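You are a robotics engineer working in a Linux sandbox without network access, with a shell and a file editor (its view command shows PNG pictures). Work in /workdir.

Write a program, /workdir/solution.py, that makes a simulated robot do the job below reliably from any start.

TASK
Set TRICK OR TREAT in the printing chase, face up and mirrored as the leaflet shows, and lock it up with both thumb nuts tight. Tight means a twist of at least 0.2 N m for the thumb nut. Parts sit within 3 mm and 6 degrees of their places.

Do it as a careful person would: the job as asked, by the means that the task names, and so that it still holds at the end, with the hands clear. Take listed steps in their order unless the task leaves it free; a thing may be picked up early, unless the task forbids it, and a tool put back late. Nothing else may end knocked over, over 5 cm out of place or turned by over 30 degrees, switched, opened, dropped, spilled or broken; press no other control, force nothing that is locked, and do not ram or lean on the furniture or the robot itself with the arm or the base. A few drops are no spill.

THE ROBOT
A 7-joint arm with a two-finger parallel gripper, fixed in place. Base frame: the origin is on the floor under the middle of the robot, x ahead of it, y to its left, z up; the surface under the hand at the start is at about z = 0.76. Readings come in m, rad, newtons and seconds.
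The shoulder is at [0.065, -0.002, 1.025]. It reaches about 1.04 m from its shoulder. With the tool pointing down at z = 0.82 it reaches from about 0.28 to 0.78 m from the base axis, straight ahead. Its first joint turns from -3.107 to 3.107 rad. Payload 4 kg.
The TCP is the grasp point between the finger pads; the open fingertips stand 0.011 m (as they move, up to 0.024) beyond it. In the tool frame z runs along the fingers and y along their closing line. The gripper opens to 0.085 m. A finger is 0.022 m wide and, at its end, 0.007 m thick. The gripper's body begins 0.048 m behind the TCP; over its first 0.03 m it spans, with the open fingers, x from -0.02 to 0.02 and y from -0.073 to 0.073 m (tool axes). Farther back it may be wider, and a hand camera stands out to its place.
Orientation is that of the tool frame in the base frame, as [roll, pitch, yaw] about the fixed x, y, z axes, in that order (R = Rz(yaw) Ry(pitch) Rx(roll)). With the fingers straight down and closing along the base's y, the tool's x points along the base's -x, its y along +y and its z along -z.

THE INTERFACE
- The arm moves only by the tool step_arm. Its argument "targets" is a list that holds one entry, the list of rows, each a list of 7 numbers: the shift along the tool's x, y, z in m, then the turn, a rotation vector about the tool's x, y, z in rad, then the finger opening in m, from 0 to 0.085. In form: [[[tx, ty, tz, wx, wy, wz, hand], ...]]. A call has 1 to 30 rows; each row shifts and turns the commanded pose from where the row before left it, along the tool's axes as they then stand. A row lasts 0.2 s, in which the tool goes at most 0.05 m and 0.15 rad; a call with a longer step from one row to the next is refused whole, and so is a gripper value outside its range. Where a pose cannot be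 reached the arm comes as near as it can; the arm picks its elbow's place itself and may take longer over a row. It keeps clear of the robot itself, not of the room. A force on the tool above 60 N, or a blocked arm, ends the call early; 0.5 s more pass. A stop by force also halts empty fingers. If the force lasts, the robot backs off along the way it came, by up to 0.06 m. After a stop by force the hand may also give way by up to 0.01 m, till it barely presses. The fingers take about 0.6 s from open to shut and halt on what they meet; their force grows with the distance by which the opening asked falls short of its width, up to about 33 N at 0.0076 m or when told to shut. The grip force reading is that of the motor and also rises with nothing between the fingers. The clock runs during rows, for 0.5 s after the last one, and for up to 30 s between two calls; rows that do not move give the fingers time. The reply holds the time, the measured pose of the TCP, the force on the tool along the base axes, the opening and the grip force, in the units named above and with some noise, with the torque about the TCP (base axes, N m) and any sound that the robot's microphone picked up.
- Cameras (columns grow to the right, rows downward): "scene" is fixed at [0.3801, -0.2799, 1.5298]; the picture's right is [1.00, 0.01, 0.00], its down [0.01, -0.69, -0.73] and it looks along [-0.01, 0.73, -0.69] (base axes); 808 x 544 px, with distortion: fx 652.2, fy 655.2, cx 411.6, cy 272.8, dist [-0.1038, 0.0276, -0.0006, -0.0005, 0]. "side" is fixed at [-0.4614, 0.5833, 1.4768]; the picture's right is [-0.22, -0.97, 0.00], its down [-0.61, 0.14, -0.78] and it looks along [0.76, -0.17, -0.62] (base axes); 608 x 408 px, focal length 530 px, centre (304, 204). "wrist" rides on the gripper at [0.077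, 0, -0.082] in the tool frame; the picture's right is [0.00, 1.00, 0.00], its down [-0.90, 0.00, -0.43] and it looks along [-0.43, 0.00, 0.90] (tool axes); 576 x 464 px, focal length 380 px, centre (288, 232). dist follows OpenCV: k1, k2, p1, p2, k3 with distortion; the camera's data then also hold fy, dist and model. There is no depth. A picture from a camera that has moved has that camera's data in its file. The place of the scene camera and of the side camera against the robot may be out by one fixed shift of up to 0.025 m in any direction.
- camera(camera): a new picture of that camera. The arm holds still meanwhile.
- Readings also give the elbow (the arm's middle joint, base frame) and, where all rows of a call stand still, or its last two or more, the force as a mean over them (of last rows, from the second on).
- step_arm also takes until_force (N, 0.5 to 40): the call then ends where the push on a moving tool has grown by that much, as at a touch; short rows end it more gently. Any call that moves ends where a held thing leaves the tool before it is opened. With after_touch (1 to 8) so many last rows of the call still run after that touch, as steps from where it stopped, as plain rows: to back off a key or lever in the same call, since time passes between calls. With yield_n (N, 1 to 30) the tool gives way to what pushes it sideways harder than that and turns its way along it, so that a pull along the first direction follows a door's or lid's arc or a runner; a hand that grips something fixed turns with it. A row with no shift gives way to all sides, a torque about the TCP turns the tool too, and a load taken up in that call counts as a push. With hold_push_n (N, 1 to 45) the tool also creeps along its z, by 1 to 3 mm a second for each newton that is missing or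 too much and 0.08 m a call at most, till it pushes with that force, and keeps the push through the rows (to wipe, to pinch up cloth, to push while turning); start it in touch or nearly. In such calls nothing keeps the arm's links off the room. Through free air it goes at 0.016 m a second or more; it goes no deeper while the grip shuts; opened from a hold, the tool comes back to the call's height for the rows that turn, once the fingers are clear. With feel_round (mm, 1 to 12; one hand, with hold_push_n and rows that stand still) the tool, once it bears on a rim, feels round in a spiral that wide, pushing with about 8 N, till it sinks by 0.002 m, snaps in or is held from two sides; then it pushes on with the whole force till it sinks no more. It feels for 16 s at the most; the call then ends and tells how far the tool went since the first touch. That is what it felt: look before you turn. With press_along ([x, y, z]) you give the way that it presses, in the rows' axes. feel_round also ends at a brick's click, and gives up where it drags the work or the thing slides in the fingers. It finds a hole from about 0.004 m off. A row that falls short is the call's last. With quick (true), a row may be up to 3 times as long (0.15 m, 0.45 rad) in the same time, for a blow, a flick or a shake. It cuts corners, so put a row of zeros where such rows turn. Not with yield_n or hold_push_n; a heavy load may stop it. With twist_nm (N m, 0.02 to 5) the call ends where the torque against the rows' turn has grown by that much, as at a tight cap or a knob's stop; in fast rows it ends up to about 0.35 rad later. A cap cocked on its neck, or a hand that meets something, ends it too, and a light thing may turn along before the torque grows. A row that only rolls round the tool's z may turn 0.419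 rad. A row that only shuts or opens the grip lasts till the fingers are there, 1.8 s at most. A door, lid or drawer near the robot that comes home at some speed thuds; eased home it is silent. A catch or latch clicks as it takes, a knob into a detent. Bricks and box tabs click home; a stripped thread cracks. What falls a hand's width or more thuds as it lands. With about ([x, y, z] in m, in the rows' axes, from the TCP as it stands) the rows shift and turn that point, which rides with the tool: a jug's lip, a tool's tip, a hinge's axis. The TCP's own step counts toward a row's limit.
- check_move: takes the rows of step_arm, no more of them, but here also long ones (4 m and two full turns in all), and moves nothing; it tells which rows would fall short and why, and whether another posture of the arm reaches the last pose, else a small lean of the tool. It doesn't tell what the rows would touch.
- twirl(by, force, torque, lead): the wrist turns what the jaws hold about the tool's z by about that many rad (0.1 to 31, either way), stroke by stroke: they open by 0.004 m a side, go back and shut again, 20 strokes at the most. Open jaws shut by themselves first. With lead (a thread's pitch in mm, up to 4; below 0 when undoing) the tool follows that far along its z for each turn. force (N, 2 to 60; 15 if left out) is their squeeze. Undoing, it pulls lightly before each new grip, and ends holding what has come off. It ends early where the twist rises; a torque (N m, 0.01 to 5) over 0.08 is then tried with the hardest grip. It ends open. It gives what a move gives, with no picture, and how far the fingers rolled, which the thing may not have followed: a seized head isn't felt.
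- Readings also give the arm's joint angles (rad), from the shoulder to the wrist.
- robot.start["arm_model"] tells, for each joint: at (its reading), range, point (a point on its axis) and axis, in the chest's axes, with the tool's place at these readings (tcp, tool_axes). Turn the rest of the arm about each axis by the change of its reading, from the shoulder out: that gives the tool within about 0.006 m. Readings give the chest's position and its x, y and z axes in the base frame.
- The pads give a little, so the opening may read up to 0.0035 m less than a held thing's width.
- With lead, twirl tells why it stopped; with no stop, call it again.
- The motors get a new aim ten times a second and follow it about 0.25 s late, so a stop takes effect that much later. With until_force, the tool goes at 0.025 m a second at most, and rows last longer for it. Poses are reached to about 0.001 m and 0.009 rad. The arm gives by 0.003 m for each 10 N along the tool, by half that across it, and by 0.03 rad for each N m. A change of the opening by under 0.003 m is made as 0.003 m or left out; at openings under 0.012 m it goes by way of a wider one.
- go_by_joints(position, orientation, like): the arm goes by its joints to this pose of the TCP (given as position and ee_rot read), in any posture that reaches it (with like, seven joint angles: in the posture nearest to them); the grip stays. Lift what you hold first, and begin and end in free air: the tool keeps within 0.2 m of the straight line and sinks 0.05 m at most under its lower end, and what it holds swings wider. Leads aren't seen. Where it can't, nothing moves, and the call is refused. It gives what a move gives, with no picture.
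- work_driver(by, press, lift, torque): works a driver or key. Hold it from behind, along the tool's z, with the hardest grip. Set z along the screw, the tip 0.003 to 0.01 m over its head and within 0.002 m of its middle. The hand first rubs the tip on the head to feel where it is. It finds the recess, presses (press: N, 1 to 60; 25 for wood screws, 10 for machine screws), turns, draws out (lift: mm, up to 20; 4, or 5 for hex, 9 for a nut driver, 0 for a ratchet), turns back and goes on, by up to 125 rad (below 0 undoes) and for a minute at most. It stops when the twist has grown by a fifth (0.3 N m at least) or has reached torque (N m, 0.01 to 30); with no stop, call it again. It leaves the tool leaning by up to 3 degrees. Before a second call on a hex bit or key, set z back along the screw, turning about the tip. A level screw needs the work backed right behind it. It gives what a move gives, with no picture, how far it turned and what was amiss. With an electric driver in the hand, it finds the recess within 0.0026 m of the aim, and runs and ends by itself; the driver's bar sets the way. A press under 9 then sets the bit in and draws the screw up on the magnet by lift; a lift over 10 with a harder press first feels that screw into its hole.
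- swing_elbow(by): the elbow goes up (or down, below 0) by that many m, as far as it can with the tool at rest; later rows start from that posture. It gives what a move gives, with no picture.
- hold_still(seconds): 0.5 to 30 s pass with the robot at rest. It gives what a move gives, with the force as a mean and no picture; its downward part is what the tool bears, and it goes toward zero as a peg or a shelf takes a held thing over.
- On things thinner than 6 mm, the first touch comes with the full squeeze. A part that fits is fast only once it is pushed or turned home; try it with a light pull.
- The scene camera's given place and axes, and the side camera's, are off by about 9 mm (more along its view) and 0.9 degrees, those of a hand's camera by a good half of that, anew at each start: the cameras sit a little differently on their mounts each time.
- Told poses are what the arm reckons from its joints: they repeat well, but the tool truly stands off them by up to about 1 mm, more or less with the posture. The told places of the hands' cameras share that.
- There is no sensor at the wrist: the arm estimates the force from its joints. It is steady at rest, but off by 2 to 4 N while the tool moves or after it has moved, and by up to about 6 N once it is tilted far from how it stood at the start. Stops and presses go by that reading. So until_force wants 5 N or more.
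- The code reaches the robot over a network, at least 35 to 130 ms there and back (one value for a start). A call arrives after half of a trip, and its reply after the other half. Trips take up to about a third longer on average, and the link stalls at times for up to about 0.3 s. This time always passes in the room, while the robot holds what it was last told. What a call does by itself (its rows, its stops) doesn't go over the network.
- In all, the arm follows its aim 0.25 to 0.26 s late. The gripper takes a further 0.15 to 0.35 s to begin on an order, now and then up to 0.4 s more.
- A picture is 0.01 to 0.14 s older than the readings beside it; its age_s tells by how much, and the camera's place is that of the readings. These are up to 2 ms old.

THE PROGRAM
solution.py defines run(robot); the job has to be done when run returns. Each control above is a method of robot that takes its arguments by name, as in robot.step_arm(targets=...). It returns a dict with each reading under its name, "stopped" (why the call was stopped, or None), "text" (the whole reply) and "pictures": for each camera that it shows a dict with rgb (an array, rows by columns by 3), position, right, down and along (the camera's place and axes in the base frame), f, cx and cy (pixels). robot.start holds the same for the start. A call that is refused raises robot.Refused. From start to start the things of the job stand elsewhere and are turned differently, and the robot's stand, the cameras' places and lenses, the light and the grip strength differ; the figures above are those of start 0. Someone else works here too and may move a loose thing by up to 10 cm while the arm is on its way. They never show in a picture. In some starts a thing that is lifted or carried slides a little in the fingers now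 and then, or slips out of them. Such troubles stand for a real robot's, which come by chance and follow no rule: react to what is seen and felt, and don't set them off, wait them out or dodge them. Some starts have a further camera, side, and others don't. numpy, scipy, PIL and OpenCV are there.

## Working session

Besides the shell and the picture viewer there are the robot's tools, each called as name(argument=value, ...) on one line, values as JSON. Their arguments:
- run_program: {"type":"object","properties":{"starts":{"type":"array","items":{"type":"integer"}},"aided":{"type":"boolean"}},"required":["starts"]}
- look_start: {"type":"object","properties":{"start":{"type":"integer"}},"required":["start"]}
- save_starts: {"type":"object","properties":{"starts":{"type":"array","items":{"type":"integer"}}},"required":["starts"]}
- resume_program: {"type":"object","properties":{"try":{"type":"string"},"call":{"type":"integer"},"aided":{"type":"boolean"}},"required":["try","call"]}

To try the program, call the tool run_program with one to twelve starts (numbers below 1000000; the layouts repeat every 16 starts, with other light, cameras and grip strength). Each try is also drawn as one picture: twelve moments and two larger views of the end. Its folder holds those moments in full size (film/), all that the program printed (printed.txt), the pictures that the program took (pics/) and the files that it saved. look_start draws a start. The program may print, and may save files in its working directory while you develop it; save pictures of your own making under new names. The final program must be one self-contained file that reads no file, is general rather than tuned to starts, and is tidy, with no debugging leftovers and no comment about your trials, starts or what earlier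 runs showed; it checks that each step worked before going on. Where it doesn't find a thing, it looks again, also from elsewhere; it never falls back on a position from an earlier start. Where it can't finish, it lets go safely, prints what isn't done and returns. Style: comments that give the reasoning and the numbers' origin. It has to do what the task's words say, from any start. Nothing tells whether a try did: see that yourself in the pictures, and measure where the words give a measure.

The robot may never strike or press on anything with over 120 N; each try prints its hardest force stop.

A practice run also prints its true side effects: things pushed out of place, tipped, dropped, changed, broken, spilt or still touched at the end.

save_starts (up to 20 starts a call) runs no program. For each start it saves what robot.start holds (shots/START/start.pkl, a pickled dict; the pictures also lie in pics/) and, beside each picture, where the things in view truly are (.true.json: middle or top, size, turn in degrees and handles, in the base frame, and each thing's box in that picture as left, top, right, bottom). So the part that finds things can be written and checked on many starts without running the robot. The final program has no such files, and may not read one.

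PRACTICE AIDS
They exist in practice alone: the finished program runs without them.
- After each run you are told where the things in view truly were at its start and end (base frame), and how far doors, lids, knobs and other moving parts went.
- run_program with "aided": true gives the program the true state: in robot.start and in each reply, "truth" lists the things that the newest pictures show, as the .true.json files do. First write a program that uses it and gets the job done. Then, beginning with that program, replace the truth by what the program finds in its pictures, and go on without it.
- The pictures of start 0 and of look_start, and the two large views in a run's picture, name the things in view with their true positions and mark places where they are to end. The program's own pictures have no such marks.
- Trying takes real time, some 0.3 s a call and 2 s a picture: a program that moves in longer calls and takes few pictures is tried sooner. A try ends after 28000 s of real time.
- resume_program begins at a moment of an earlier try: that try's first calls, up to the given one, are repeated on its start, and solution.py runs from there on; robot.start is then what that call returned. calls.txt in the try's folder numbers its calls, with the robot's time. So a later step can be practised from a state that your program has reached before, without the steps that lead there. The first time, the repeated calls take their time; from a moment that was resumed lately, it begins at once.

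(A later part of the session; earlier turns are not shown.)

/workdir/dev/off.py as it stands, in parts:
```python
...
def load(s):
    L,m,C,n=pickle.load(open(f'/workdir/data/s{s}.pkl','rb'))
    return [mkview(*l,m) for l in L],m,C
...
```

```bash
cd /workdir && cat src/g_plan.py && cat dev/m_tip.py dev/dbg.py dev/t_c2.py dev/kept.py
```

```text
# ---------------------------------------------------------------------------------- grips

BACK = 0.05                                           # the hand comes in straight from this far
STEEPEST = 60 * DEG                                   # leaning more, the palm meets the table
# Room to leave: between each open pad and the part, and round the hand. Stereo makes things a few
# mm too big, so there may still be a way in where the terrain shows none.
AMPLE, FAIR = (6 * MM, 4.5 * MM), (4 * MM, 3 * MM)
SCANT, BARE = (2.5 * MM, 1.5 * MM), (2.5 * MM, -3 * MM)


def backed(tool, distance):
    return tool @ pose(position=-distance * Z)


def last_tips(name, face, down):
    """Where the fingertips may be, in a part's frame, for the grip that sets it in the chase.

    They stay 1.5 mm or more above the bars and walls (a block), the floor (a bar), the lock bar
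    (its knob) or the type (a nut). On a block they also keep off its left-hand neighbour.
    """
    height = {"bar": 4.5, "lock": 14.5, "nut": 16.5}.get(name, 14.2) * MM + 11 * MM * abs(down[0])
    if name == "bar":
        return grid(span(-0.03, 0.03, 0.015), [0], [height])
    overhang = 11 * MM * abs(down[2]) + max(0, down[0]) * (FACE * MM + 0.003 - height)
    return [[max(0, face[:, 0].min() + overhang + 0.7 * MM) * (name in GLYPHS), 0, height]]


@functools.cache
def grips(name, last):
    """Ways to hold a part: the tool's poses in its frame, open and shut, then widths and costs.

    The hand may be pitched any way about the closing line. Far out, where the arm only reaches
    with the hand leaning, it may also come rolled a little; the pads then turn the part square.
    """
    shape, found = SHAPES[name], []
    # A thing's last piece is the one to hold: its body, knob or head.
    pieces = shape.solids if name == "nut" and not last else shape.solids[-1:]
    turns = range(0, 180, 15) if name == "nut" else [0] if last or name == "bar" else [0, 90]
    closings = [(piece, across, Z) for piece in pieces
                for across in turn(np.outer(turns, DEG * Z)) @ Y]
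    if name in GLYPHS and not last:                   # a block may be held by its face and foot too
        closings.append((pieces[0] * [1, 1, FACE / BODY], Z, X))
    most = {"nut": 0, "bar": 30}.get(name, 18) if last else 180
    rolls = [0] if last or len(shape.solids) > 1 else [0, 7, -7, 14, -14]
    for (piece, across, up), pitch in itertools.product(closings, range(-most, most + 1, 6)):
        middle, width, side = piece.mean(0), np.ptp(piece @ across), np.cross(across, up)
        half = 4 * MM if name == "nut" else np.ptp(piece @ side) / 2
        face = grid(span(-half, half, MM),
                    span((piece @ up).min(), (piece @ up).max(), MM)) @ [side, up]
        down = turn(pitch * DEG * across) @ -up
        sideways = np.cross(across, down)
        pad = grid(span(-0.011, 0.011, 0.002), span(-0.04, 0, 0.002), [width / 2 + 2 * MM]) \
            @ [sideways, down, across]
        offsets = span(-1, 1, 0.5) * (0.03 if name == "bar" else 0.008)
        squares = [np.c_[np.cross(y, down), y, down] for y in (across, -across)]
        turned = [(roll, turn(roll * DEG * sideways) @ axes, axes)
                  for roll in rolls for axes in squares]
        for tip in last_tips(name, face, down) if last else \
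                middle + grid(span(-0.006, 0.009, 0.003), offsets) @ [down, sideways]:
            touch = np.sum((abs((face - tip) @ sideways) < 11 * MM) & ((face - tip) @ down < 0))
            if touch < 60 or len(shape.solids) > 1 and shape.gap(tip + pad).min() < 1.5 * MM:
                continue                              # too few square mm, or another piece is met
            cost = 40 / touch + 10 * abs((tip - middle) @ sideways) + last * abs(pitch) / 40
            found += [(*(pose(axes, tip - fingertip(width) * axes[:, 2]) for axes in both), width,
                       cost + abs(roll) / 25) for roll, *both in turned if touch > 14 * abs(roll)]
    return tuple(np.array(column) for column in zip(*found))


@dataclasses.dataclass
class Plan:
    """How to hold a part, and where to take it: to its own place if last, else to the board."""
    approach: np.ndarray
    hold: np.ndarray
    width: float
    opening: float
    place: np.ndarray
    last: bool


class Planner:
    """Chooses grips that the arm can reach, and that keep the hand clear of a terrain."""

    def __init__(self, model, terrain):
        self.model, self.terrain = model, terrain

    def strain(self, tools):
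        """A cost for each pose of the tool, infinite if the arm can't come straight in to it."""
        tilt = angle(tools[:, :3, 2], -Z)
        room = np.full(len(tools), -1.0)
        near = tilt < STEEPEST
        if near.any():
            room[near] = np.minimum(*(self.model.solve(backed(tools[near], b))[1]
                                      for b in (0, BACK)))
        return np.where(room > 0, 0.6 * tilt ** 2 + 2 * np.maximum(0.25 - room, 0), np.inf)

    def clear(self, tool, width, room):
        gap, margin = room
        way = np.array([backed(tool, share * BACK) for share in (0, 0.2, 0.5, 1)])
        return all(
            self.terrain.clearance(carried(poses, hand_skin(round(opening / MM))), margin).min()
            > 1.5 * MM for poses, opening in ((way[:1], width), (way, width + 2 * gap)))

    def direct(self, part, goals, room):
        """A grip that takes a part where it lies and also sets it in one of its goal poses."""
        holds, _, widths, costs = grips(part.name, True)
        ends = np.array([self.strain(goal @ holds) for goal in goals])
        costs = costs + self.strain(part.place @ holds) + ends.min(0)
        for k in np.argsort(costs)[:np.isfinite(costs).sum()]:
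            if self.clear(part.place @ holds[k], widths[k], room):
                return Plan(holds[k], holds[k], widths[k], widths[k] + 2 * room[0],
                            goals[ends[:, k].argmin()], True)
        return None

    def spots(self):
        """The freest spots on the board, preferring those at which the arm is at ease."""
        terrain = self.terrain
        free = ndimage.distance_transform_edt(terrain.heights < BOARD_TOP + 0.002) * terrain.CELL
        spots = apply(terrain.board,
                      grid(span(-0.3, 0.3, 0.025), span(-0.05, 0.05, 0.025), [BOARD_TOP]))
        merit = np.minimum(free[terrain.cells(spots)[0]], 0.07) \
            - 0.5 * np.maximum(abs(norm(spots[:, :2]) - 0.6) - 0.07, 0)
        return spots[np.argsort(-merit)[:12]]

    def aside(self, part, slopes, room):
        """A grip that takes a part to a free spot, and rests it there at a slope from upright.

        Unless that is upright, the part is turned so that the hand can right it further.
        """
        approaches, holds, widths, costs = grips(part.name, False)
        ups = np.array([turn(slope * DEG * holds[:, :3, 1]) @ Z for slope in slopes])
        if 90 in slopes:                              # held by face and foot, the far side is down
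            flat = abs(holds[:, 2, 1]) > 0.9
            ups[:, flat] = -np.round(holds[flat, :3, 2] * np.sqrt(0.5))
        tilts = angle(holds[:, :3, 2], -ups)
        ups, tilt = ups[tilts.argmin(0), np.arange(len(holds))], tilts.min(0)
        costs = costs + self.strain(part.place @ approaches) \
            + np.where(tilt < STEEPEST, 0.6 * tilt ** 2, np.inf)
        dead_ends = set()
        for k in np.argsort(costs)[:np.isfinite(costs).sum()]:
            if not self.clear(part.place @ approaches[k], widths[k], room):
                continue
            for there in self.restings(part.name, holds[k], widths[k], ups[k], dead_ends):
                if there.lean < 0.1 or self.aside(there, stages(there)[-2], AMPLE):
                    return Plan(approaches[k], holds[k], widths[k], widths[k] + 2 * room[0],
                                there.place, False)
                dead_ends.add(tuple(there.place[:3, 2].round(1)))
        return None

    def restings(self, name, hold, width, up, dead_ends=()):
        """The ways, easiest first, to rest a held part on a free spot with one of its sides up."""
        shape = SHAPES[name]
        if (apply(hold, hand_skin(round(width / MM))) @ up).min() \
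                < (shape.corners @ up).min() + 2.5 * MM:
            return                                    # the fingers would meet the board first
        poses = standing(shape, turn(span(0, 345, 15)[:, None] * DEG * Z) @ swing_onto(up, Z))
        places = np.array([shifted(rest, spot) for spot in self.spots for rest in poses])
        strains = self.strain(places @ hold) + 0.002 * np.arange(len(places))
        for k in np.argsort(strains)[:np.isfinite(strains).sum()]:
            there = Part(name, places[k])
            if tuple(there.place[:3, 2].round(1)) not in dead_ends \
                    and self.terrain.clearance(there.crust[::20], 0.018).min() > -0.003 \
                    and self.clear(there.place @ hold, width, AMPLE):
                yield there

    def anywhere(self, held, width):
        """A place on the board for a held part, the right way up if the grip allows it."""
        for up in (Z, X, -X, Y, -Y, -Z):
            for there in self.restings(held.name, inverse(held.place), width, up):
                return there.place
        raise Failed(f"there is nowhere to put the {held.name}")

    def drag(self, part):
        """A pose for the shut fingertips on a part, and a shift into the open; or None."""
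        points, axes = part.crust[::5], self.terrain.board[:3, :3]
        top = points[points[:, 2] > points[:, 2].max() - 0.003].mean(0)
        tools = np.vstack([camera_poses(top, top - Z + lean * unit(top * [1, 1, 0]))
                           for lean in (0, 0.25, 0.5, 0.8, 1.2)])
        for tool, skin in zip(tools, carried(tools, hand_skin(0))):
            tool[:3, 3] += top - skin[skin[:, 2] < skin[:, 2].min() + MM].mean(0)

        def buried(shift, margin):
            return np.sum(self.terrain.clearance(points + shift + MM * Z, margin) < 0)

        shifts = [length * way for length in (0.012, 0.024)
                  for way in turn(np.outer(span(0, 330, 30), DEG * Z)) @ axes[:, 0]
                  if max(buried(share * length * way, -MM) for share in (0.3, 0.6, 1))
                  <= buried(0, -MM) + 10]
        # Of equally free ways, take one towards the board's middle, and none to the table's edge.
        inward = unit(self.terrain.board[:3, 3] - top)
        outside = [abs(apply(self.terrain.back, top + shift)[1]) - BOARD_HALF[1]
                   for shift in [0, *shifts]]
        shifts = [shift for shift, out in zip(shifts, outside[1:]) if out < max(outside[0], -0.015)]
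        strains = self.strain(tools)
        for shift in sorted(shifts, key=lambda shift: buried(shift, 0.012) - 1000 * shift @ inward):
            for tool in tools[np.argsort(strains)[:np.isfinite(strains).sum()]]:
                if all(self.clear(shifted(tool, share * shift), 0, (0, MM)) for share in (0, 1)):
                    return tool, shift
        return None

    def plan(self, part, goals):
        """Straight to its place if that leaves fair room, else by way of the board.

        A part that can only be reached at a low slant is laid on its side first.
        """
        plans = itertools.chain(
            (self.direct(part, goals, room) for room in (AMPLE, FAIR) if goals),
            (self.aside(part, slopes, room) for slopes in stages(part) for room in (AMPLE, FAIR)),
            (self.direct(part, goals, SCANT) for _ in goals[:1]),
            (self.aside(part, slopes, SCANT) for slopes in stages(part)),
            (self.aside(part, slopes, room) for room in (FAIR, SCANT, BARE)
             for slopes in stages(part, 2)))
        return next(filter(None, plans), None)


def stages(part, least=1):
    """Slopes (degrees) at which a part can rest, from upright down to the way it lies now.

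    The hand can turn a part by little more than a right angle at a time. A nut lies at 70 degrees,
    on its rim and its shank, or at 90 on its rim.
    """
    side = (70, -70, 90, -90) if part.name == "nut" else (90, -90)
    return [(0,), side, (180,)][:max(least, 1 + (part.lean > 45 * DEG) + (part.lean > 120 * DEG))]


# The leaflet's picture of the forme: mirror-image type, which reads from right to left.
ROWS = {46.8: "K C I R T", 0: "pumpkin R O bat", -46.8: "T A E R T"}


def forme():
    """Each part's name and place in the chase's frame (mm), in the leaflet's order."""
    places = [("bar", (50.8, side * GROOVE_Y, -GROOVE_DEPTH)) for side in (1, -1)]
    for y, row in ROWS.items():
        widths = [GLYPHS[name][0] for name in row.split()]
        places += [(name, (end - width / 2, y, 0))
                   for name, width, end in zip(row.split(), widths, np.cumsum(widths))]
    places += [("lock", (STUD_X, 0, 0))] \
        + [("nut", (STUD_X, side * STUD_Y, 12)) for side in (1, -1)]
    return [Part(name, pose(position=np.multiply(place, MM))) for name, place in places]


def alike(name, place):
    """The poses in which a part looks the same as in this one."""
    count = 24 if name == "nut" else 2 if name in TWO_WAY else 1
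    return [place @ pose(turn(2 * np.pi * k / count * Z)) for k in range(count)]



# practice harness: tips blocks over on the board, to exercise the recovery
_run = run
def run(robot):
    rng = np.random.default_rng(int(abs(robot.start['pictures']['scene']['position'][0]) * 1e6))
    tipped = set()
    insert = Job.insert
    def tipping(self, index, goal):
        arm = self.arm
        if index not in tipped and self.held.name in GLYPHS and not self.chase.beneath(apply(arm.tool, self.held.middle)):
            tipped.add(index)
            P = Planner(arm.model, self.terrain); spot = P.spots[rng.integers(4)]
            for _ in range(200):
                a = rng.uniform(0, 2 * np.pi)
                R = turn(rng.uniform(50, 60) * DEG * np.array([np.cos(a), np.sin(a), 0])) @ turn(rng.uniform(0, 6.28) * Z) @ arm.tool[:3, :3]
                tool = pose(R, spot + 0.045 * Z - R @ self.held.middle)
                if np.isfinite(P.strain(tool[None])[0]) and P.clear(tool, arm.width + 0.012, AMPLE) and self.way_to(tool) is not None:
                    self.travel(tool)
                    opening, arm.gripped = arm.opening, None
                    arm.grip(arm.width + 0.012); arm.grip(opening); arm.aim = arm.told
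                    say("INJECT tip", self.held.name)
                    raise Failed("the part slipped out of the fingers")
        return insert(self, index, goal)
    Job.insert = tipping
    work = Job.work
    step = Job.step
    def stepping(self):
        if len(self.done) >= 16: raise SystemExit
        return step(self)
    Job.step = stepping
    try: _run(robot)
    except SystemExit: print("blocks done")


import pickle, time
np.set_printoptions(suppress=True, linewidth=200, precision=2)
_LOG = []
def say(*a):
    with open('log.txt', 'a') as f: print(*a, file=f)
def six(a, b, axes=None):
    axes = a[:3, :3] if axes is None else axes
    return np.r_[(b - a)[:3, 3] @ axes / MM, turn_between(a, b) @ axes / DEG].round(2)
def keep(job, tag, views, **more):
    state = dict(tag=tag, views=[(v.rgb, v.tool, v.opening, v.focus, v.centre) for v in views], mount=job.arm.mount, **more)
    with open('kept.pkl', 'ab') as f: pickle.dump(state, f)
def dump(job):
    say(f"-- done {len(job.done)} #{job.arm.calls}")
    pickle.dump(dict(mount=job.arm.mount, told_mount=job.arm.told_mount, chase=job.chase.place, wood=job.finder.wood, bench=job.bench.heights.astype(np.float16),
        loose=[(p.name, p.place, p.merit) for p in job.loose], done={k: p.place for k, p in job.done.items()}, board=job.board), open(f'state{job.arm.calls}.pkl', 'wb'))

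def resume(robot, run, n, s):
    now = robot.start
    start = pickle.load(open(f'/workdir/shots/{s}/start.pkl', 'rb'))
    robot.start = start
    job = Job(robot); arm = job.arm
    st = pickle.load(open(f'/workdir/runs/{run}/state{n}.pkl', 'rb'))
    arm.mount, arm.told_mount = st['mount'], st['told_mount']
    if 'position' not in now: now = robot.hold_still(seconds=0.5)
    arm.note(now); arm.aim = arm.told; arm.opening = arm.width
    job.chase = Part('chase', st['chase']); job.board = st['board']
    job.finder = Finder.__new__(Finder); job.finder.board, job.finder.wood = job.board, st['wood']
    job.bench = Terrain(job.board, st['bench'].astype(np.float32))
    job.loose = [Part(*p) for p in st['loose']]; job.done = {k: Part(job.forme[k].name, st['done'][k] if isinstance(st['done'], dict) else job.forme[k].place) for k in st['done']}; arm.calls = n
    job.remap(); arm.picture()
    return job
import sys; args=sys.argv[1:]
exec(open('dev/kept.py').read().split("if __name__")[0])
ims=[]; cache={}
for a in args:
    run,n=a.split(':')
    if run not in cache: cache={run:[k for k in kept('runs/'+run) if k['tag']=='close']}
    k=cache[run][int(n)]
    V=[kview(k,i) for i in range(len(k['views']))]; known=[Part(*p) for p in k['known']]
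    st=pickle.load(open(sorted(glob.glob(f'runs/{run}/state*.pkl'))[0],'rb')); board=st['board']
    F=Finder.__new__(Finder); F.board,F.wood=board,st['wood']; C=known[0].place
    p=F.identify(k['spot'],k['missing'],V,known,TIPPED,.012); print(a,k['missing'],len(nearest_views(V,k['spot']+.015*Z,4)))
    c=pose(position=p.shape.middle); al=[]
    for q in range(4):
      for h in range(2):
        r=F.measure(p.name,p.place@c@pose(turn(q*np.pi/2*Y)@turn(h*np.pi*Z))@inverse(c),V,known); al.append(r)
        print('  ',q,h,r.name,round(r.merit,2),np.round(agreement(r.shape,r.place,V,F.wood),2),(C[:3,:3].T@r.place[:3,2]).round(1),[np.round(agreement(r.shape,r.place,[v],F.wood)[:2],2).tolist() for v in V])
    ims+=[draw(v,[(p.shape,p.place)],k=300/150,box=np.r_[v.project(p.middle)-75,150,150]) for v in V]
sheet(ims,4)
exec(open('dev/off.py').read())
def kept(run):
    out=[]
    with open(f'/workdir/{run}/kept.pkl','rb') as f:
        while True:
            try: out.append(pickle.load(f))
            except EOFError: return out
def kview(k,i=0): return mkview(*k['views'][i],k['mount'])
if __name__=='__main__':
    K=kept(sys.argv[1])
    if len(sys.argv)==2: print(' '.join(f"{i}:{k['tag']}-{k['parts'][0][0]}" for i,k in enumerate(K)))
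    else:
        idx=list(map(int,sys.argv[2:])); ims=[]
        for i in idx:
            v=kview(K[i]); ims.append(draw(v,[(SHAPES[n],p) for n,p in K[i]['parts']],k=1.25,box=np.array([88,60,400,400])))
        sheet(ims,3)
```

```bash
cd /workdir && sed -n 1,251p src/c_shapes.py | cut -c1-130
```

```text
# ---------------------------------------------------------------------------------- shapes

WOOD, INK, RED, BRASS, STEEL = range(5)


def rectangle(x0, x1, y0, y1):
    return [(x0, y0), (x1, y0), (x1, y1), (x0, y1)]


def circle(x, y, radius, corners=24):
    t = np.arange(corners) * 2 * np.pi / corners
    return np.c_[x + radius * np.cos(t), y + radius * np.sin(t)]


def mirrored(half, flip=(-1, 1)):
    return list(half) + [tuple(np.multiply(p, flip)) for p in half[::-1]]


def inside(outline, points):
    outline = np.array(outline, np.float32)
    return np.array([cv2.pointPolygonTest(outline, (float(x), float(y)), True) for x, y in points])


def middles(length, step):
    """Fractions of a length at the middles of equal pieces, each about a step long."""
    count = max(1, int(round(length / step)))
    return (np.arange(count) + 0.5) / count


class Shape:
    """What a thing looks like and the room it takes, in its own frame. It is built in mm.

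    edges:   rows of point, direction, the normals of the two faces that meet there, and style
    patches: rows of point, normal and colour
    solids:  convex pieces, as their corners
    """
    SHARP, ROUND, INKED = range(3)

    def __init__(self, step):
        self.step, self.edges, self.patches, self.solids = step, [], [], []

    def edge(self, a, b, one, other, style=SHARP, step=None):
        a, b = np.array(a, float), np.array(b, float)
        for t in middles(norm(b - a), step or self.step):
            self.edges.append(np.r_[(a + t * (b - a)) * MM, unit(b - a), one, other, style])

    def loop(self, outline, z, style=SHARP, step=None, facing=Z):
        for a, b in zip(outline, np.roll(outline, -1, 0)):
            if norm(a - b) > 0.5:
                self.edge([*a, z], [*b, z], facing, facing, style, step)

    def patch(self, point, normal, colour):
        self.patches.append(np.r_[np.multiply(point, MM), normal, colour])

    def prism(self, outline, low, high, colour, top=True):
        """An upright prism on a convex outline that runs anticlockwise."""
        outline = np.array(outline, float)
        after = np.roll(outline, -1, 0)
        normals = unit(np.cross(np.c_[after - outline, np.zeros(len(outline))], Z))
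        style = self.ROUND if len(outline) > 4 else self.SHARP
        for a, b, normal, before in zip(outline, after, normals, np.roll(normals, 1, 0)):
            self.edge([*a, low], [*b, low], normal, -Z)
            self.edge([*a, high], [*b, high], normal, Z)
            self.edge([*a, low], [*a, high], normal, before, style)
            for s, t in grid(middles(norm(b - a), 2 * self.step),
                             middles(high - low, 2 * self.step)):
                self.patch([*(a + s * (b - a)), low + t * (high - low)], normal, colour)
        size = np.ptp(outline, axis=0)
        face = outline.min(0) + size * grid(*[middles(s, 1.4 * self.step) for s in size])
        for x, y in face[inside(outline, face) > 1]:
            self.patch([x, y, low], -Z, colour)
            if top:
                self.patch([x, y, high], Z, colour)
        self.solids.append(np.array([[*p, z] for z in (low, high) for p in outline]) * MM)
        return self

    def add(self, other, place):
        """Take in another shape, in a pose."""
        for mine, rows in ((self.edges, other.edges), (self.patches, other.patches)):
            ways = rows[:, 3:-1].reshape(len(rows), -1, 3) @ place[:3, :3].T
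            mine += list(np.c_[apply(place, rows[:, :3]), ways.reshape(len(rows), -1), rows[:, -1]])
        self.solids += [apply(place, solid) for solid in other.solids]
        return self

    def done(self):
        self.edges, self.patches = np.array(self.edges), np.array(self.patches)
        self.planes = [np.unique(ConvexHull(s).equations.round(7), axis=0) for s in self.solids]
        # Where two pieces join flush there is no edge to see.
        point, one, other = self.edges[:, :3], self.edges[:, 6:9] * 1e-4, self.edges[:, 9:12] * 1e-4
        flush = (self.holds(point + one - other) | self.holds(point + other - one)) \
            & ~self.holds(point + one + other) & (norm(one - other) > 1e-4)
        self.edges = self.edges[~flush]
        self.corners = np.vstack(self.solids)
        self.middle = (self.corners.min(0) + self.corners.max(0)) / 2
        self.radius = norm(self.corners - self.middle).max()
        return self

    def gap(self, points):
        """About how far points are outside the thing; below zero they are in it."""
        return np.min([(points @ p[:, :3].T + p[:, 3]).max(-1) for p in self.planes], axis=0)

    def holds(self, points):
        return self.gap(points) < 0

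    def hides(self, points, eyes):
        """Whether the thing is in the way between points and eyes (arrays that broadcast)."""
        hidden = False
        for planes in self.planes:
            here = points @ planes[:, :3].T + planes[:, 3] + 0.2 * MM
            there = eyes @ planes[:, :3].T + planes[:, 3]
            crossing = here / (here - there + 1e-12)
            enters = np.where(there < here, crossing, 0).max(-1)
            leaves = np.where(there < here, 1, crossing).min(-1)
            hidden = hidden | (np.maximum(enters, 0) < leaves)
        return hidden

    def shows(self, eyes):
        """Which edges and which patches can be seen from each eye (in the thing's frame)."""
        eyes = eyes[:, None]
        sight = unit(eyes - self.edges[:, :3])
        one, other = (np.sum(sight * self.edges[:, k:k + 3], -1) for k in (6, 9))
        style = self.edges[:, 12]
        edges = np.where(style == self.ROUND, one * other < 0,
                         np.maximum(one, other) > np.where(style == self.INKED, 0.3, 0.05))
        facing = np.sum(unit(eyes - self.patches[:, :3]) * self.patches[:, 3:6], -1)
        facing[facing < 0.3] = 0
        if len(self.solids) > 1:
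            edges &= ~self.hides(self.edges[:, :3], eyes)
            facing *= ~self.hides(self.patches[:, :3], eyes)
        return edges, facing


def box_skin(low, high, step):
    """Points all over a box."""
    points = grid(*[span(a, b, min(step, b - a)) for a, b in zip(low, high)])
    return points[(np.isclose(points, low) | np.isclose(points, high)).any(1)]


# The type as it is seen from above, traced from close pictures (mm): the block's width, the
# outline of the inked face, and its holes.
GLYPHS = {
    "K": (24, [(-10.8, 12.5), (10.8, 12.5), (10.8, 7.3), (9.3, 7.3), (9.3, -7.3), (10.8, -7.3),
               (10.8, -12.5), (0.7, -12.5), (0.7, -7.3), (1.9, -7.3), (1.9, -3.3), (0.9, -2.9),
               (-3.4, -12.5), (-10.8, -12.5), (-10.8, -7.3), (-9, -7.1), (-4.8, 2.6), (-9.2, 7.3),
               (-10.8, 7.3)],
          [(-2.1, 7.2), (1.9, 7.2), (1.9, 3.1)]),
    "C": (19, mirrored([(8.3, 0), (7.4, 5.6), (5.2, 9.8), (2.6, 11.8), (-1.4, 12.5), (-5, 12),
                        (-8.3, 10.3), (-8.3, 2.3), (-2.5, 2.3), (-2.4, 5.6), (-1.2, 6.9),
                        (0.1, 6.2), (0.5, 4)], (1, -1))),
    "I": (14, mirrored([(5.85, 12.5), (5.85, 7.3), (4.3, 7.3), (4.3, -7.3), (5.85, -7.3),
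                        (5.85, -12.5)])),
    "R": (22, [(9.85, 12.5), (9.85, 7.3), (8.6, 7.3), (8.6, -7.3), (9.85, -7.3), (9.85, -12.5),
               (-9.85, -12.5), (-9.85, -7.3), (-8.7, -7.2), (-8.5, -3.5), (-7.8, -1.9),
               (-6.3, -0.9), (-7.9, 0.9), (-8.7, 3.5), (-8.6, 7.6), (-7.5, 10.1), (-5.8, 11.7),
               (-3.2, 12.5)],
          [(1.3, 6.9), (1.3, 2.1), (-0.6, 2.3), (-1.4, 3.5), (-1.4, 5.7), (-0.6, 6.8)],
          [(1.3, -2.3), (1.3, -7.2), (-1.4, -7.3), (-1.4, -3.6), (-0.6, -2.5)]),
    "T": (20, mirrored([(8.8, 12.5), (8.8, 4.8), (4.6, 4.8), (4.6, 7), (3.4, 7), (3.4, -7.3),
                        (4.9, -7.3), (4.9, -12.5)])),
    "O": (23, mirrored(mirrored([(0, 12.5), (3.4, 12.1), (6.4, 10.4), (8.7, 7.2), (10, 3.2),
                                 (10.3, 0)], (1, -1))),
          mirrored(mirrored([(0, 6.9), (1.2, 6.5), (1.8, 5.2)], (1, -1)))),
    "A": (21, mirrored([(4.3, 12.5), (8.2, -7.2), (9.3, -7.3), (9.3, -12.5)]),
          mirrored([(0, 5.3), (1.1, -1.3)]), mirrored([(1.7, -4.7), (2, -7.2)])),
    "E": (16, [(6.8, 12.5), (6.8, 7.3), (5.7, 7.3), (5.7, -7.3), (6.8, -7.3), (6.8, -12.5),
               (-6.8, -12.5), (-6.8, -2.3), (-2.3, -2.3), (-2.3, -7.1), (0, -7.1), (0, -1.7),
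               (-1.8, -1.6), (-1.8, 2), (0, 2.2), (0, 7.1), (-2.3, 7.1), (-2.3, 2.8), (-6.8, 2.8),
               (-6.8, 12.5)]),
    "pumpkin": (25, [(-2.2, 6.5), (-2.9, 12), (0, 12.5), (1.4, 6.4)] + mirrored(
        [(4.5, 6.5), (7.5, 5.2), (10, 2), (11.3, -2.7), (10.4, -7), (7.8, -10.6), (4.8, -11.9),
         (2.6, -11.7), (0, -12.4)]),
        [(4.3, 2.9), (2.2, -1.5), (6.4, -1.5)], [(-4.3, 2.9), (-2.2, -1.5), (-6.4, -1.5)],
        mirrored([(1.2, -7.3), (1.3, -6.1), (4, -5.7), (6.5, -4.7), (5.2, -7.3), (2.8, -8.9),
                  (0, -9.4)])),
    "bat": (29, mirrored([(0, 5.2), (1.6, 7.5), (2, 2.3), (3.2, 2.6), (7.4, 7.3), (13.3, -0.4),
                          (9.9, -0.6), (8.2, -5.2), (5.3, -3.5), (3.3, -7), (1.7, -6), (0, -7.5)])),
}
# A block is 30 mm long. Its body is 21.3 mm high, and the inked face stands 2 mm above that.
BODY, FACE = 21.3, 23.3


def block_shape(width, *outlines):
    shape = Shape(4).prism(rectangle(-width / 2, width / 2, -15, 15), 0, BODY, WOOD, top=False)
    for k, outline in enumerate(outlines):
        outline = np.array(outline, float)
        if (cv2.contourArea(outline.astype(np.float32), True) > 0) != (k == 0):
            outline = outline[::-1]                    # so that the ink is always on the left
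        shape.loop(outline, FACE, Shape.INKED, 2.5)
    face = grid(span(0.8 - width / 2, width / 2 - 0.8, 2), span(-14, 14, 2))
    depth = np.min([inside(o, face) * (-1 if k else 1) for k, o in enumerate(outlines)], axis=0)
    for (x, y), d in zip(face, depth):
        if abs(d) > 0.6:
            shape.patch([x, y, FACE if d > 0 else BODY + 1], Z, INK if d > 0 else WOOD)
    return shape.done()


# The chase's frame has its origin on the floor, in the middle of the closed wall, with x along the
# rows towards the studs. These are mm.
STUD_X, STUD_Y, STUD_TOP = 115.3, 46.45, 20
GROOVE_Y, GROOVE_DEPTH = 23.4, 3


def chase_shape():
    shape = Shape(5).prism(rectangle(-11.5, 136.4, -74, 74), -10, 0, STEEL)
    shape.prism(rectangle(-11.5, 0, -74, 74), 0, 12, STEEL)
    for side in (1, -1):
        shape.prism(rectangle(0, 100, *sorted((side * 62.4, side * 74))), 0, 12, STEEL)
        shape.prism(circle(STUD_X, side * STUD_Y, 3, 12), 0, STUD_TOP, STEEL)
        shape.loop(np.array(rectangle(0.7, 100.9, side * 14.8, side * 32)), 0)
    return shape.done()


def lock_shape():
    shape = Shape(4).prism(rectangle(-14, 14, -61, 61), 0, 12, STEEL)
    for side in (1, -1):
        shape.loop(circle(0, side * STUD_Y, 3.5, 12), 12)
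    return shape.prism(rectangle(-7, 7, -12, 12), 12, 26, INK).done()


def nut_shape():
    shape = Shape(3).prism(circle(0, 0, 7), 0, 15.5, BRASS)
    shape.loop(circle(0, 0, 3.3, 18), 0, facing=-Z)
    return shape.prism(circle(0, 0, 12.7), 15.5, 25.7, BRASS).done()


def finger_shape(opening):
    """The edges of the two fingertips that the wrist camera sees well, in the tool frame."""
    shape, half, tip = Shape(2), opening / 2 / MM, fingertip(opening) / MM
    for side in (1, -1):
        inner, seam, outer = side * (half - 0.06), side * (half + 1.49), side * (half + 6.58)
        for a, b in (((10.88, seam, -36), (10.88, seam, -5)),
                     ((10.88, outer, -36), (10.88, outer, -5)),
                     ((-10.88, inner, -20), (-10.88, inner, -5)),
                     ((-6, inner, 0), (6, inner, 0)),
                     ((10.88, seam, -37.35), (10.88, outer, -37.35)),
                     ((10.88, seam, -3.17), (10.88, outer, -3.17))):
            shape.edge(a + tip * Z, b + tip * Z, X, X)
    return np.array(shape.edges)


SHAPES = {name: block_shape(*glyph) for name, glyph in GLYPHS.items()}
SHAPES["bar"] = Shape(4).prism(rectangle(-49.5, 49.5, -8, 8), 0, 15, RED).done()
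SHAPES["lock"] = lock_shape()
SHAPES["nut"] = nut_shape()
TWO_WAY = ("bar", "lock", "I", "O")                   # alike after half a turn
CHASE = SHAPES["chase"] = chase_shape()
# The chase stands in the middle of a board, whose frame has its origin on the table under there.
BOARD_HALF, BOARD_TOP = np.array([370, 115]) * MM, 6 * MM
CHASE_ON_BOARD = pose(position=np.array([-64.4, 0, 16.2]) * MM)
```

```bash
cd /workdir && ls runs/031_start62 | head -5; grep -E "INJECT|close|face|FAILED|pick|stock|DRAG" runs/031_start62/log.txt | cut -c1-190 | head -110
```

```text
calls.txt
film
film.png
kept.pkl
log.txt
stock: missing [] [('T', 0.79, 0), ('bat', 0.79, 0), ('R', 0.66, 0), ('C', 0.75, 2), ('lock', 0.68, 0), ('pumpkin', 0.68, 0), ('T', 0.7, 22), ('I', 0.68, 15), ('T', 0.71, 2), ('R', 0.74, 0),
pick bar lean 1 last True tilt 1 t=132 #63 seen bar 0.91 [-0.27  1.58  0.13 -0.   -0.03 -0.06]
pick bar lean 7 last True tilt 7 t=175 #88 seen bar 0.84 [-0.42 -1.64 -0.13  0.01  0.01 -0.22]
pick K lean 1 last True tilt 2 t=211 #109 seen K 0.8 [-0.28  0.31  0.11 -0.03 -0.04 -0.65]
INJECT tip K
FAILED the part slipped out of the fingers #119 t=228
close: [] 4 #137 t=268
stock: missing [] [('T', 0.78, 0), ('bat', 0.79, 0), ('R', 0.74, 0), ('C', 0.75, 2), ('lock', 0.68, 0), ('pumpkin', 0.79, 0), ('T', 0.7, 22), ('I', 0.68, 15), ('T', 0.71, 2), ('R', 0.74, 0),
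pick K lean 106 last False tilt 10 t=339 #165 seen K 0.47 [ 0.95  0.32 -0.03 -0.    0.    0.42]
FAILED the K isn't lying as it was #165 t=339
close: [] 4 #181 t=368
stock: missing [] [('T', 0.77, 0), ('bat', 0.79, 0), ('R', 0.61, 0), ('C', 0.75, 2), ('lock', 0.68, 0), ('pumpkin', 0.73, 0), ('T', 0.7, 22), ('I', 0.68, 15), ('T', 0.71, 2), ('R', 0.74, 0),
pick K lean 0 last True tilt 0 t=425 #212 seen K 0.81 [-0.12  1.77 -0.09  0.03  0.01 -0.14]
pick C lean 2 last True tilt 13 t=469 #237 seen C 0.81 [ 0.25  0.26  0.04 -0.01 -0.02 -0.2 ]
INJECT tip C
FAILED the part slipped out of the fingers #249 t=494
close: [] 4 #264 t=520
stock: missing [] [('T', 0.77, 0), ('bat', 0.79, 0), ('R', 0.64, 0), ('lock', 0.68, 0), ('pumpkin', 0.71, 0), ('T', 0.7, 22), ('I', 0.68, 15), ('T', 0.71, 2), ('R', 0.74, 0), ('O', 0.73, 2),
pick C lean 164 last False tilt 17 t=593 #295 seen C 0.52 [-0.   -0.44 -0.02  0.02  0.01 -0.87]
FAILED the C isn't lying as it was #295 t=593
close: [] 4 #308 t=612
stock: missing [] [('T', 0.77, 0), ('bat', 0.79, 0), ('R', 0.75, 0), ('lock', 0.68, 0), ('pumpkin', 0.81, 0), ('T', 0.7, 22), ('I', 0.68, 15), ('T', 0.71, 2), ('R', 0.74, 0), ('O', 0.77, 2),
pick C lean 90 last False tilt 43 t=676 #337 seen C 0.49 [-2.56  1.68 -0.06  0.02 -0.03  1.56]
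FAILED the C isn't lying as it was #337 t=676
close: [] 4 #354 t=710
stock: missing [] [('T', 0.72, 0), ('bat', 0.79, 0), ('R', 0.72, 0), ('lock', 0.68, 0), ('pumpkin', 0.74, 0), ('T', 0.7, 22), ('I', 0.68, 15), ('T', 0.71, 2), ('R', 0.74, 0), ('O', 0.71, 2),
DRAG C (array([-11.99, -20.79,   0.02]), np.float64(14.036243469510834))
FAILED there is no room to take the C #386 t=795
close: [] 4 #404 t=824
stock: missing [] [('T', 0.77, 0), ('bat', 0.79, 0), ('R', 0.66, 0), ('lock', 0.68, 0), ('pumpkin', 0.77, 0), ('T', 0.7, 22), ('I', 0.68, 15), ('T', 0.71, 2), ('R', 0.74, 0), ('O', 0.81, 2),
pick C lean 90 last False tilt 42 t=877 #431 seen C 0.42 [-2.28  2.28  0.05 -0.04 -0.03  2.96]
FAILED the C isn't lying as it was #431 t=877
close: [] 4 #447 t=910
stock: missing [] [('T', 0.7, 0), ('bat', 0.79, 0), ('R', 0.68, 4), ('lock', 0.68, 0), ('pumpkin', 0.76, 0), ('T', 0.7, 22), ('I', 0.68, 15), ('T', 0.71, 2), ('R', 0.74, 0), ('O', 0.71, 1), 
pick C lean 164 last False tilt 12 t=976 #473 seen C 0.52 [ 0.21 -0.16  0.03 -0.   -0.   -0.48]
FAILED the fingers shut to 20 mm, not 30 #477 t=982
close: [] 4 #494 t=1013
stock: missing [] [('T', 0.78, 0), ('bat', 0.79, 0), ('R', 0.63, 0), ('lock', 0.68, 0), ('pumpkin', 0.73, 0), ('T', 0.7, 22), ('I', 0.68, 15), ('T', 0.71, 2), ('R', 0.74, 0), ('O', 0.79, 1),
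DRAG C (array([-24.  ,   0.07,   0.11]), np.float64(0.00016205964238021514))
FAILED there is no room to take the C #522 t=1069
close: [] 4 #535 t=1092
stock: missing [] [('T', 0.74, 0), ('bat', 0.79, 0), ('R', 0.64, 0), ('lock', 0.68, 0), ('pumpkin', 0.75, 0), ('T', 0.7, 22), ('I', 0.68, 15), ('T', 0.71, 2), ('R', 0.74, 0), ('O', 0.75, 2),
face: C 4 90 -> 174 0.59 turned 180 #565
pick C lean 174 last False tilt 42 t=1194 #579 seen C 0.61 [-0.28  0.75 -0.    0.01 -0.01  1.8 ]
FAILED the fingers shut to 24 mm, not 19 #583 t=1200
close: [] 4 #599 t=1236
stock: missing [] [('T', 0.75, 0), ('bat', 0.79, 0), ('R', 0.62, 0), ('lock', 0.68, 0), ('pumpkin', 0.72, 0), ('T', 0.7, 22), ('I', 0.68, 15), ('T', 0.71, 2), ('R', 0.74, 0), ('O', 0.73, 2),
pick C lean 104 last False tilt 15 t=1314 #630 seen C 0.64 [-0.05  1.78 -0.01 -0.02  0.02 -1.23]
FAILED the fingers shut to 14 mm, not 23 #634 t=1320
close: [] 4 #646 t=1340
stock: missing [] [('T', 0.77, 0), ('bat', 0.79, 0), ('R', 0.64, 0), ('lock', 0.68, 0), ('pumpkin', 0.75, 0), ('T', 0.7, 22), ('I', 0.68, 15), ('T', 0.71, 2), ('R', 0.74, 0), ('O', 0.76, 2),
DRAG C (array([-20.76,  12.04,   0.14]), np.float64(0.00016205964238021514))
FAILED there is no room to take the C #675 t=1395
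close: [] 4 #690 t=1421
stock: missing [] [('T', 0.73, 0), ('bat', 0.79, 0), ('R', 0.62, 0), ('lock', 0.68, 0), ('pumpkin', 0.76, 0), ('T', 0.7, 22), ('I', 0.68, 15), ('T', 0.71, 2), ('R', 0.74, 0), ('O', 0.77, 2),
face: C 4 90 -> 90 0.56 turned 180 #721
pick C lean 90 last False tilt 42 t=1529 #734 seen C 0.69 [-1.57  3.07 -0.22  0.01 -0.05  3.41]
close: [] 4 #765 t=1596
stock: missing [] [('T', 0.73, 0), ('bat', 0.79, 0), ('R', 0.7, 0), ('lock', 0.68, 0), ('pumpkin', 0.77, 0), ('T', 0.7, 22), ('I', 0.68, 15), ('T', 0.71, 2), ('R', 0.74, 0), ('O', 0.73, 2), 
pick C lean 0 last True tilt 0 t=1637 #783 seen C 0.78 [-0.55  0.58  0.02  0.07 -0.01  0.52]
pick I lean 15 last False tilt 15 t=1684 #809 seen I 0.82 [-0.53  0.07  0.06  0.01 -0.01  0.41]
close: [] 4 #838 t=1741
stock: missing [] [('T', 0.73, 0), ('bat', 0.79, 0), ('R', 0.7, 0), ('lock', 0.68, 0), ('pumpkin', 0.76, 0), ('T', 0.7, 22), ('T', 0.71, 2), ('R', 0.74, 0), ('O', 0.7, 2), ('E', 0.7, 0), ('R
pick I lean 98 last False tilt 21 t=1789 #856 seen I 0.65 [ 2.34 -0.17 -0.01  0.01  0.02 -3.05]
FAILED the fingers shut to 14 mm, not 23 #860 t=1795
close: [] 4 #873 t=1816
stock: missing [] [('T', 0.78, 0), ('bat', 0.79, 0), ('R', 0.62, 0), ('lock', 0.68, 0), ('pumpkin', 0.71, 0), ('T', 0.7, 22), ('T', 0.71, 2), ('R', 0.74, 0), ('O', 0.83, 1), ('E', 0.73, 0), 
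pick I lean 7 last True tilt 7 t=1868 #902 seen I 0.76 [-0.36  1.37 -0.04  0.01 -0.01 -0.58]
INJECT tip I
FAILED the part slipped out of the fingers #914 t=1895
close: [] 4 #928 t=1922
stock: missing [] [('T', 0.79, 0), ('bat', 0.79, 0), ('R', 0.64, 0), ('lock', 0.68, 0), ('pumpkin', 0.76, 0), ('T', 0.7, 22), ('T', 0.71, 2), ('R', 0.74, 0), ('O', 0.74, 2), ('E', 0.76, 0), 
pick A lean 74 last False tilt 4 t=1997 #957 seen A 0.48 [ 0.62 -0.02  0.12  0.02 -0.03 -0.29]
FAILED the A isn't lying as it was #957 t=1997
close: [('A', 0.7, 163, array([180., 133.,  -3.]))] 4 #974 t=2026
face: A 3 163 -> 163 0.73 turned 179 #987
pick A lean 163 last False tilt 49 t=2096 #1002 seen A 0.91 [-0.16 -0.92  0.04  0.05  0.02  1.83]
close: [] 4 #1031 t=2156
stock: missing ['A'] [('T', 0.79, 0), ('bat', 0.79, 0), ('R', 0.65, 0), ('lock', 0.68, 0), ('pumpkin', 0.77, 0), ('T', 0.7, 22), ('T', 0.71, 2), ('R', 0.74, 0), ('O', 0.69, 3), ('E', 0.74, 0
DRAG I (array([-24.  ,   0.02,   0.11]), np.float64(14.036243469510914))
FAILED there is no room to take the I #1055 t=2213
close: [] 4 #1068 t=2236
stock: missing [] [('T', 0.73, 0), ('bat', 0.79, 0), ('R', 0.65, 0), ('lock', 0.68, 0), ('pumpkin', 0.76, 0), ('T', 0.7, 22), ('T', 0.71, 2), ('R', 0.74, 0), ('O', 0.69, 3), ('E', 0.74, 0), 
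pick I lean 0 last True tilt 0 t=2305 #1096 seen I 0.86 [-0.33  0.68 -0.06 -0.11  0.04 -0.04]
pick R lean 0 last True tilt 0 t=2341 #1118 seen R 0.81 [ 0.87  1.34 -0.04  0.   -0.05 -0.08]
INJECT tip R
FAILED the part slipped out of the fingers #1131 t=2370
close: [] 4 #1144 t=2393
stock: missing [] [('T', 0.74, 0), ('bat', 0.79, 0), ('lock', 0.68, 0), ('pumpkin', 0.74, 0), ('T', 0.7, 22), ('T', 0.71, 2), ('R', 0.74, 0), ('O', 0.73, 2), ('E', 0.74, 0), ('R', 0.68, 0), 
pick R lean 0 last True tilt 0 t=2462 #1170 seen R 0.8 [ 0.55 -0.19 -0.17 -0.01 -0.02  0.01]
pick T lean 0 last True tilt 0 t=2504 #1194 seen T 0.83 [-0.44  1.48  0.01  0.05  0.01  0.03]
INJECT tip T
FAILED the part slipped out of the fingers #1205 t=2526
close: [] 4 #1223 t=2568
stock: missing [] [('bat', 0.79, 0), ('lock', 0.68, 0), ('pumpkin', 0.74, 0), ('T', 0.7, 22), ('T', 0.71, 2), ('O', 0.75, 2), ('E', 0.74, 0), ('R', 0.68, 0), ('nut', 0.75, 2), ('nut', 0.83, 
face: T 3 99 -> 171 0.49 turned 90 #1253
pick T lean 2 last False tilt 14 t=2680 #1265 seen T 0.8 [-0.29 -0.43  0.05 -0.08 -0.    0.58]
close: [('T', 0.75, 0, array([240., -24.,   0.]))] 4 #1293 t=2733
pick T lean 0 last True tilt 0 t=2755 #1301 seen T 0.88 [ 0.59  0.06 -0.01 -0.02 -0.05  0.1 ]
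FAILED the fingers met something on their way to the T #1303 t=2758
close: [('T', 0.65, 0, array([240., -24.,   1.]))] 4 #1318 t=2784
pick T lean 0 last True tilt 0 t=2804 #1327 seen T 0.87 [-0.03  0.17 -0.07 -0.02 -0.05  0.08]
FAILED the fingers met something on their way to the T #1329 t=2807
close: [] 4 #1344 t=2832
stock: missing [] [('bat', 0.79, 0), ('lock', 0.68, 0), ('pumpkin', 0.75, 0), ('T', 0.7, 22), ('O', 0.75, 2), ('E', 0.74, 0), ('R', 0.68, 0), ('nut', 0.79, 4), ('nut', 0.78, 0), ('A', 0.74, 
DRAG T (array([ -0.03, -12.  ,  -0.01]), np.float64(26.56505117785315))
FAILED there is no room to take the T #1372 t=2906
close: [('T', 0.69, 90, array([-283.,  139.,   -4.]))] 4 #1388 t=2931
pick R lean 153 last False tilt 16 t=3000 #1414 seen R 0.37 [-0.2   1.15 -0.02 -0.02  0.01  1.24]
FAILED the R isn't lying as it was #1414 t=3000
```

```bash
cd /workdir && cat dev/off.py; ls -la runs/031_*/kept.pkl; df -h /workdir | tail -1
```

```text
import glob,pickle,json,time,sys
for f in sorted(glob.glob('/workdir/src/*.py')): exec(compile(open(f).read(),f,'exec'))
np.set_printoptions(suppress=True,linewidth=170,precision=3)
ORDER=['bar','bar']+'K C I R T pumpkin R O bat T A E R T'.split()
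def load(s):
    L,m,C,n=pickle.load(open(f'/workdir/data/s{s}.pkl','rb'))
    return [mkview(*l,m) for l in L],m,C
def mkview(rgb,tool,opening,focus,centre,m):
    v=View.__new__(View); v.rgb,v.tool,v.opening,v.focus,v.centre=rgb,tool,opening,focus,centre; v.tone=tone_of(rgb); v.mount_at(m); return v
NEW=[16,17,18,19,20,21,22,23,24,25,26,28,29,30]
def truth(s):
    T=json.load(open(f'/workdir/shots/{s%16}/pics/000_scene.true.json'))['things']; assert len(T)==16,len(T)
    return list(zip(ORDER,T))
def draw(v,things,k=2,box=None,size=None,gamma=.75):
    im=(255*(v.rgb[:,:,::-1]/255.)**gamma).astype(np.uint8)
    U=[v.project(apply(p,s.edges[in_sight(s,p,v)[0],:3])) for s,p in things]
    if box is None:
        s,p=things[0]; c=v.project(apply(p,s.middle)); h=1.5*s.radius*v.focus/norm(v.eye-p[:3,3]); box=(c[0]-h,c[1]-h,2*h,2*h)
        if size: k=size/(2*h)
    im=cv2.warpAffine(im,np.array([[k,0,-k*box[0]],[0,k,-k*box[1]]],float),(int(round(box[2]*k)),int(round(box[3]*k))),flags=cv2.INTER_CUBIC)
    for uv in U:
        for q in (uv-box[:2])*k:
            if np.abs(q).max()<1e4: cv2.circle(im,(int(q[0]*16),int(q[1]*16)),10,(0,255,0),-1,cv2.LINE_AA,4)
    return im
def sheet(ims,n,name='/workdir/view/a.png'):
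    ims=list(ims)+[np.zeros_like(ims[0])]*(-len(ims)%n)
    cv2.imwrite(name,np.vstack([np.hstack(ims[i:i+n]) for i in range(0,len(ims),n)]))
-rw-r--r-- 1 agent agent  530444874 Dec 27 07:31 runs/031_start17/kept.pkl
-rw-r--r-- 1 agent agent 1263084674 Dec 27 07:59 runs/031_start23/kept.pkl
-rw-r--r-- 1 agent agent 1399510133 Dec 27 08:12 runs/031_start62/kept.pkl
-rw-r--r-- 1 agent agent  658858516 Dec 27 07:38 runs/031_start8/kept.pkl
/dev/vda        252G   22G   60G  27% /
```

```bash
cd /workdir && python3 -c "
import json
d=json.load(open('shots/14/pics/000_scene.true.json'))
print({k:v for k,v in d.items() if k!='things'})
for t in d['things'][:16]: print(t)
"; ls runs/031_start62 runs/031_start62/pics | head -20; ls runs/031_start62/pics | wc -l; ls runs/031_start62/pics | tail -4
```

```text
{'time_s': 0.0}
{'name': 'spacing bar', 'centre': [0.628, 0.204, 0.772], 'size': [0.099, 0.016, 0.015], 'yaw': 17.0, 'tilt': 9, 'foot_top_z': [0.76, 0.784], 'box': [463, 200, 502, 221]}
{'name': 'spacing bar', 'centre': [0.425, 0.301, 0.773], 'size': [0.099, 0.016, 0.015], 'yaw': -40.0, 'tilt': 0, 'foot_top_z': [0.766, 0.781], 'box': [484, 252, 501, 288]}
{'name': 'wood letter block', 'centre': [0.37, 0.366, 0.778], 'size': [0.024, 0.03, 0.023], 'yaw': 66.0, 'tilt': 0, 'foot_top_z': [0.766, 0.789], 'box': [470, 283, 486, 303]}
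{'name': 'wood letter block', 'centre': [0.12, 0.75, 0.778], 'size': [0.019, 0.03, 0.023], 'yaw': -77.0, 'tilt': 0, 'foot_top_z': [0.766, 0.789], 'box': [299, 470, 326, 504]}
{'name': 'wood letter block', 'centre': [0.404, 0.658, 0.775], 'size': [0.014, 0.03, 0.023], 'yaw': -49.0, 'tilt': 16, 'foot_top_z': [0.76, 0.79], 'box': [304, 320, 327, 337]}
{'name': 'wood letter block', 'centre': [0.533, 0.375, 0.778], 'size': [0.022, 0.03, 0.023], 'yaw': 10.0, 'tilt': 0, 'foot_top_z': [0.766, 0.789], 'box': [424, 238, 442, 257]}
{'name': 'wood letter block', 'centre': [0.224, 0.844, 0.774], 'size': [0.02, 0.03, 0.023], 'yaw': -154.0, 'tilt': 20, 'foot_top_z': [0.76, 0.788], 'box': [206, 435, 238, 465]}
{'name': 'pumpkin block', 'centre': [0.621, 0.357, 0.778], 'size': [0.025, 0.03, 0.023], 'yaw': -70.0, 'tilt': 0, 'foot_top_z': [0.766, 0.789], 'box': [413, 216, 431, 234]}
{'name': 'wood letter block', 'centre': [0.171, 0.665, 0.778], 'size': [0.022, 0.03, 0.023], 'yaw': -96.0, 'tilt': 0, 'foot_top_z': [0.766, 0.789], 'box': [351, 419, 372, 449]}
{'name': 'wood letter block', 'centre': [0.686, 0.349, 0.778], 'size': [0.023, 0.03, 0.023], 'yaw': -20.0, 'tilt': 0, 'foot_top_z': [0.766, 0.789], 'box': [405, 202, 419, 216]}
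{'name': 'bat block', 'centre': [0.246, 0.539, 0.778], 'size': [0.029, 0.03, 0.023], 'yaw': 156.0, 'tilt': 0, 'foot_top_z': [0.766, 0.789], 'box': [412, 356, 432, 381]}
{'name': 'wood letter block', 'centre': [0.286, 0.735, 0.778], 'size': [0.02, 0.03, 0.023], 'yaw': -5.0, 'tilt': 0, 'foot_top_z': [0.766, 0.789], 'box': [277, 379, 301, 403]}
{'name': 'wood letter block', 'centre': [0.562, 0.512, 0.773], 'size': [0.021, 0.03, 0.023], 'yaw': -146.0, 'tilt': 74, 'foot_top_z': [0.76, 0.786], 'box': [355, 249, 374, 268]}
{'name': 'wood letter block', 'centre': [0.713, 0.268, 0.772], 'size': [0.016, 0.03, 0.023], 'yaw': 75.0, 'tilt': 0, 'foot_top_z': [0.76, 0.783], 'box': [434, 192, 444, 207]}
{'name': 'wood letter block', 'centre': [0.109, 0.648, 0.778], 'size': [0.022, 0.03, 0.023], 'yaw': 67.0, 'tilt': 0, 'foot_top_z': [0.766, 0.789], 'box': [382, 450, 400, 480]}
{'name': 'wood letter block', 'centre': [0.438, 0.405, 0.778], 'size': [0.02, 0.03, 0.023], 'yaw': 151.0, 'tilt': 0, 'foot_top_z': [0.766, 0.789], 'box': [433, 269, 450, 286]}
runs/031_start62:
calls.txt
film
film.png
kept.pkl
log.txt
pics
printed.txt
solution.py
state1017.pkl
state105.pkl
state1115.pkl
state1188.pkl
state1278.pkl
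state1475.pkl
state1560.pkl
state1670.pkl
state1761.pkl
state1833.pkl
state1885.pkl
1784
997_wrist.json
997_wrist.png
999_wrist.json
999_wrist.png
```

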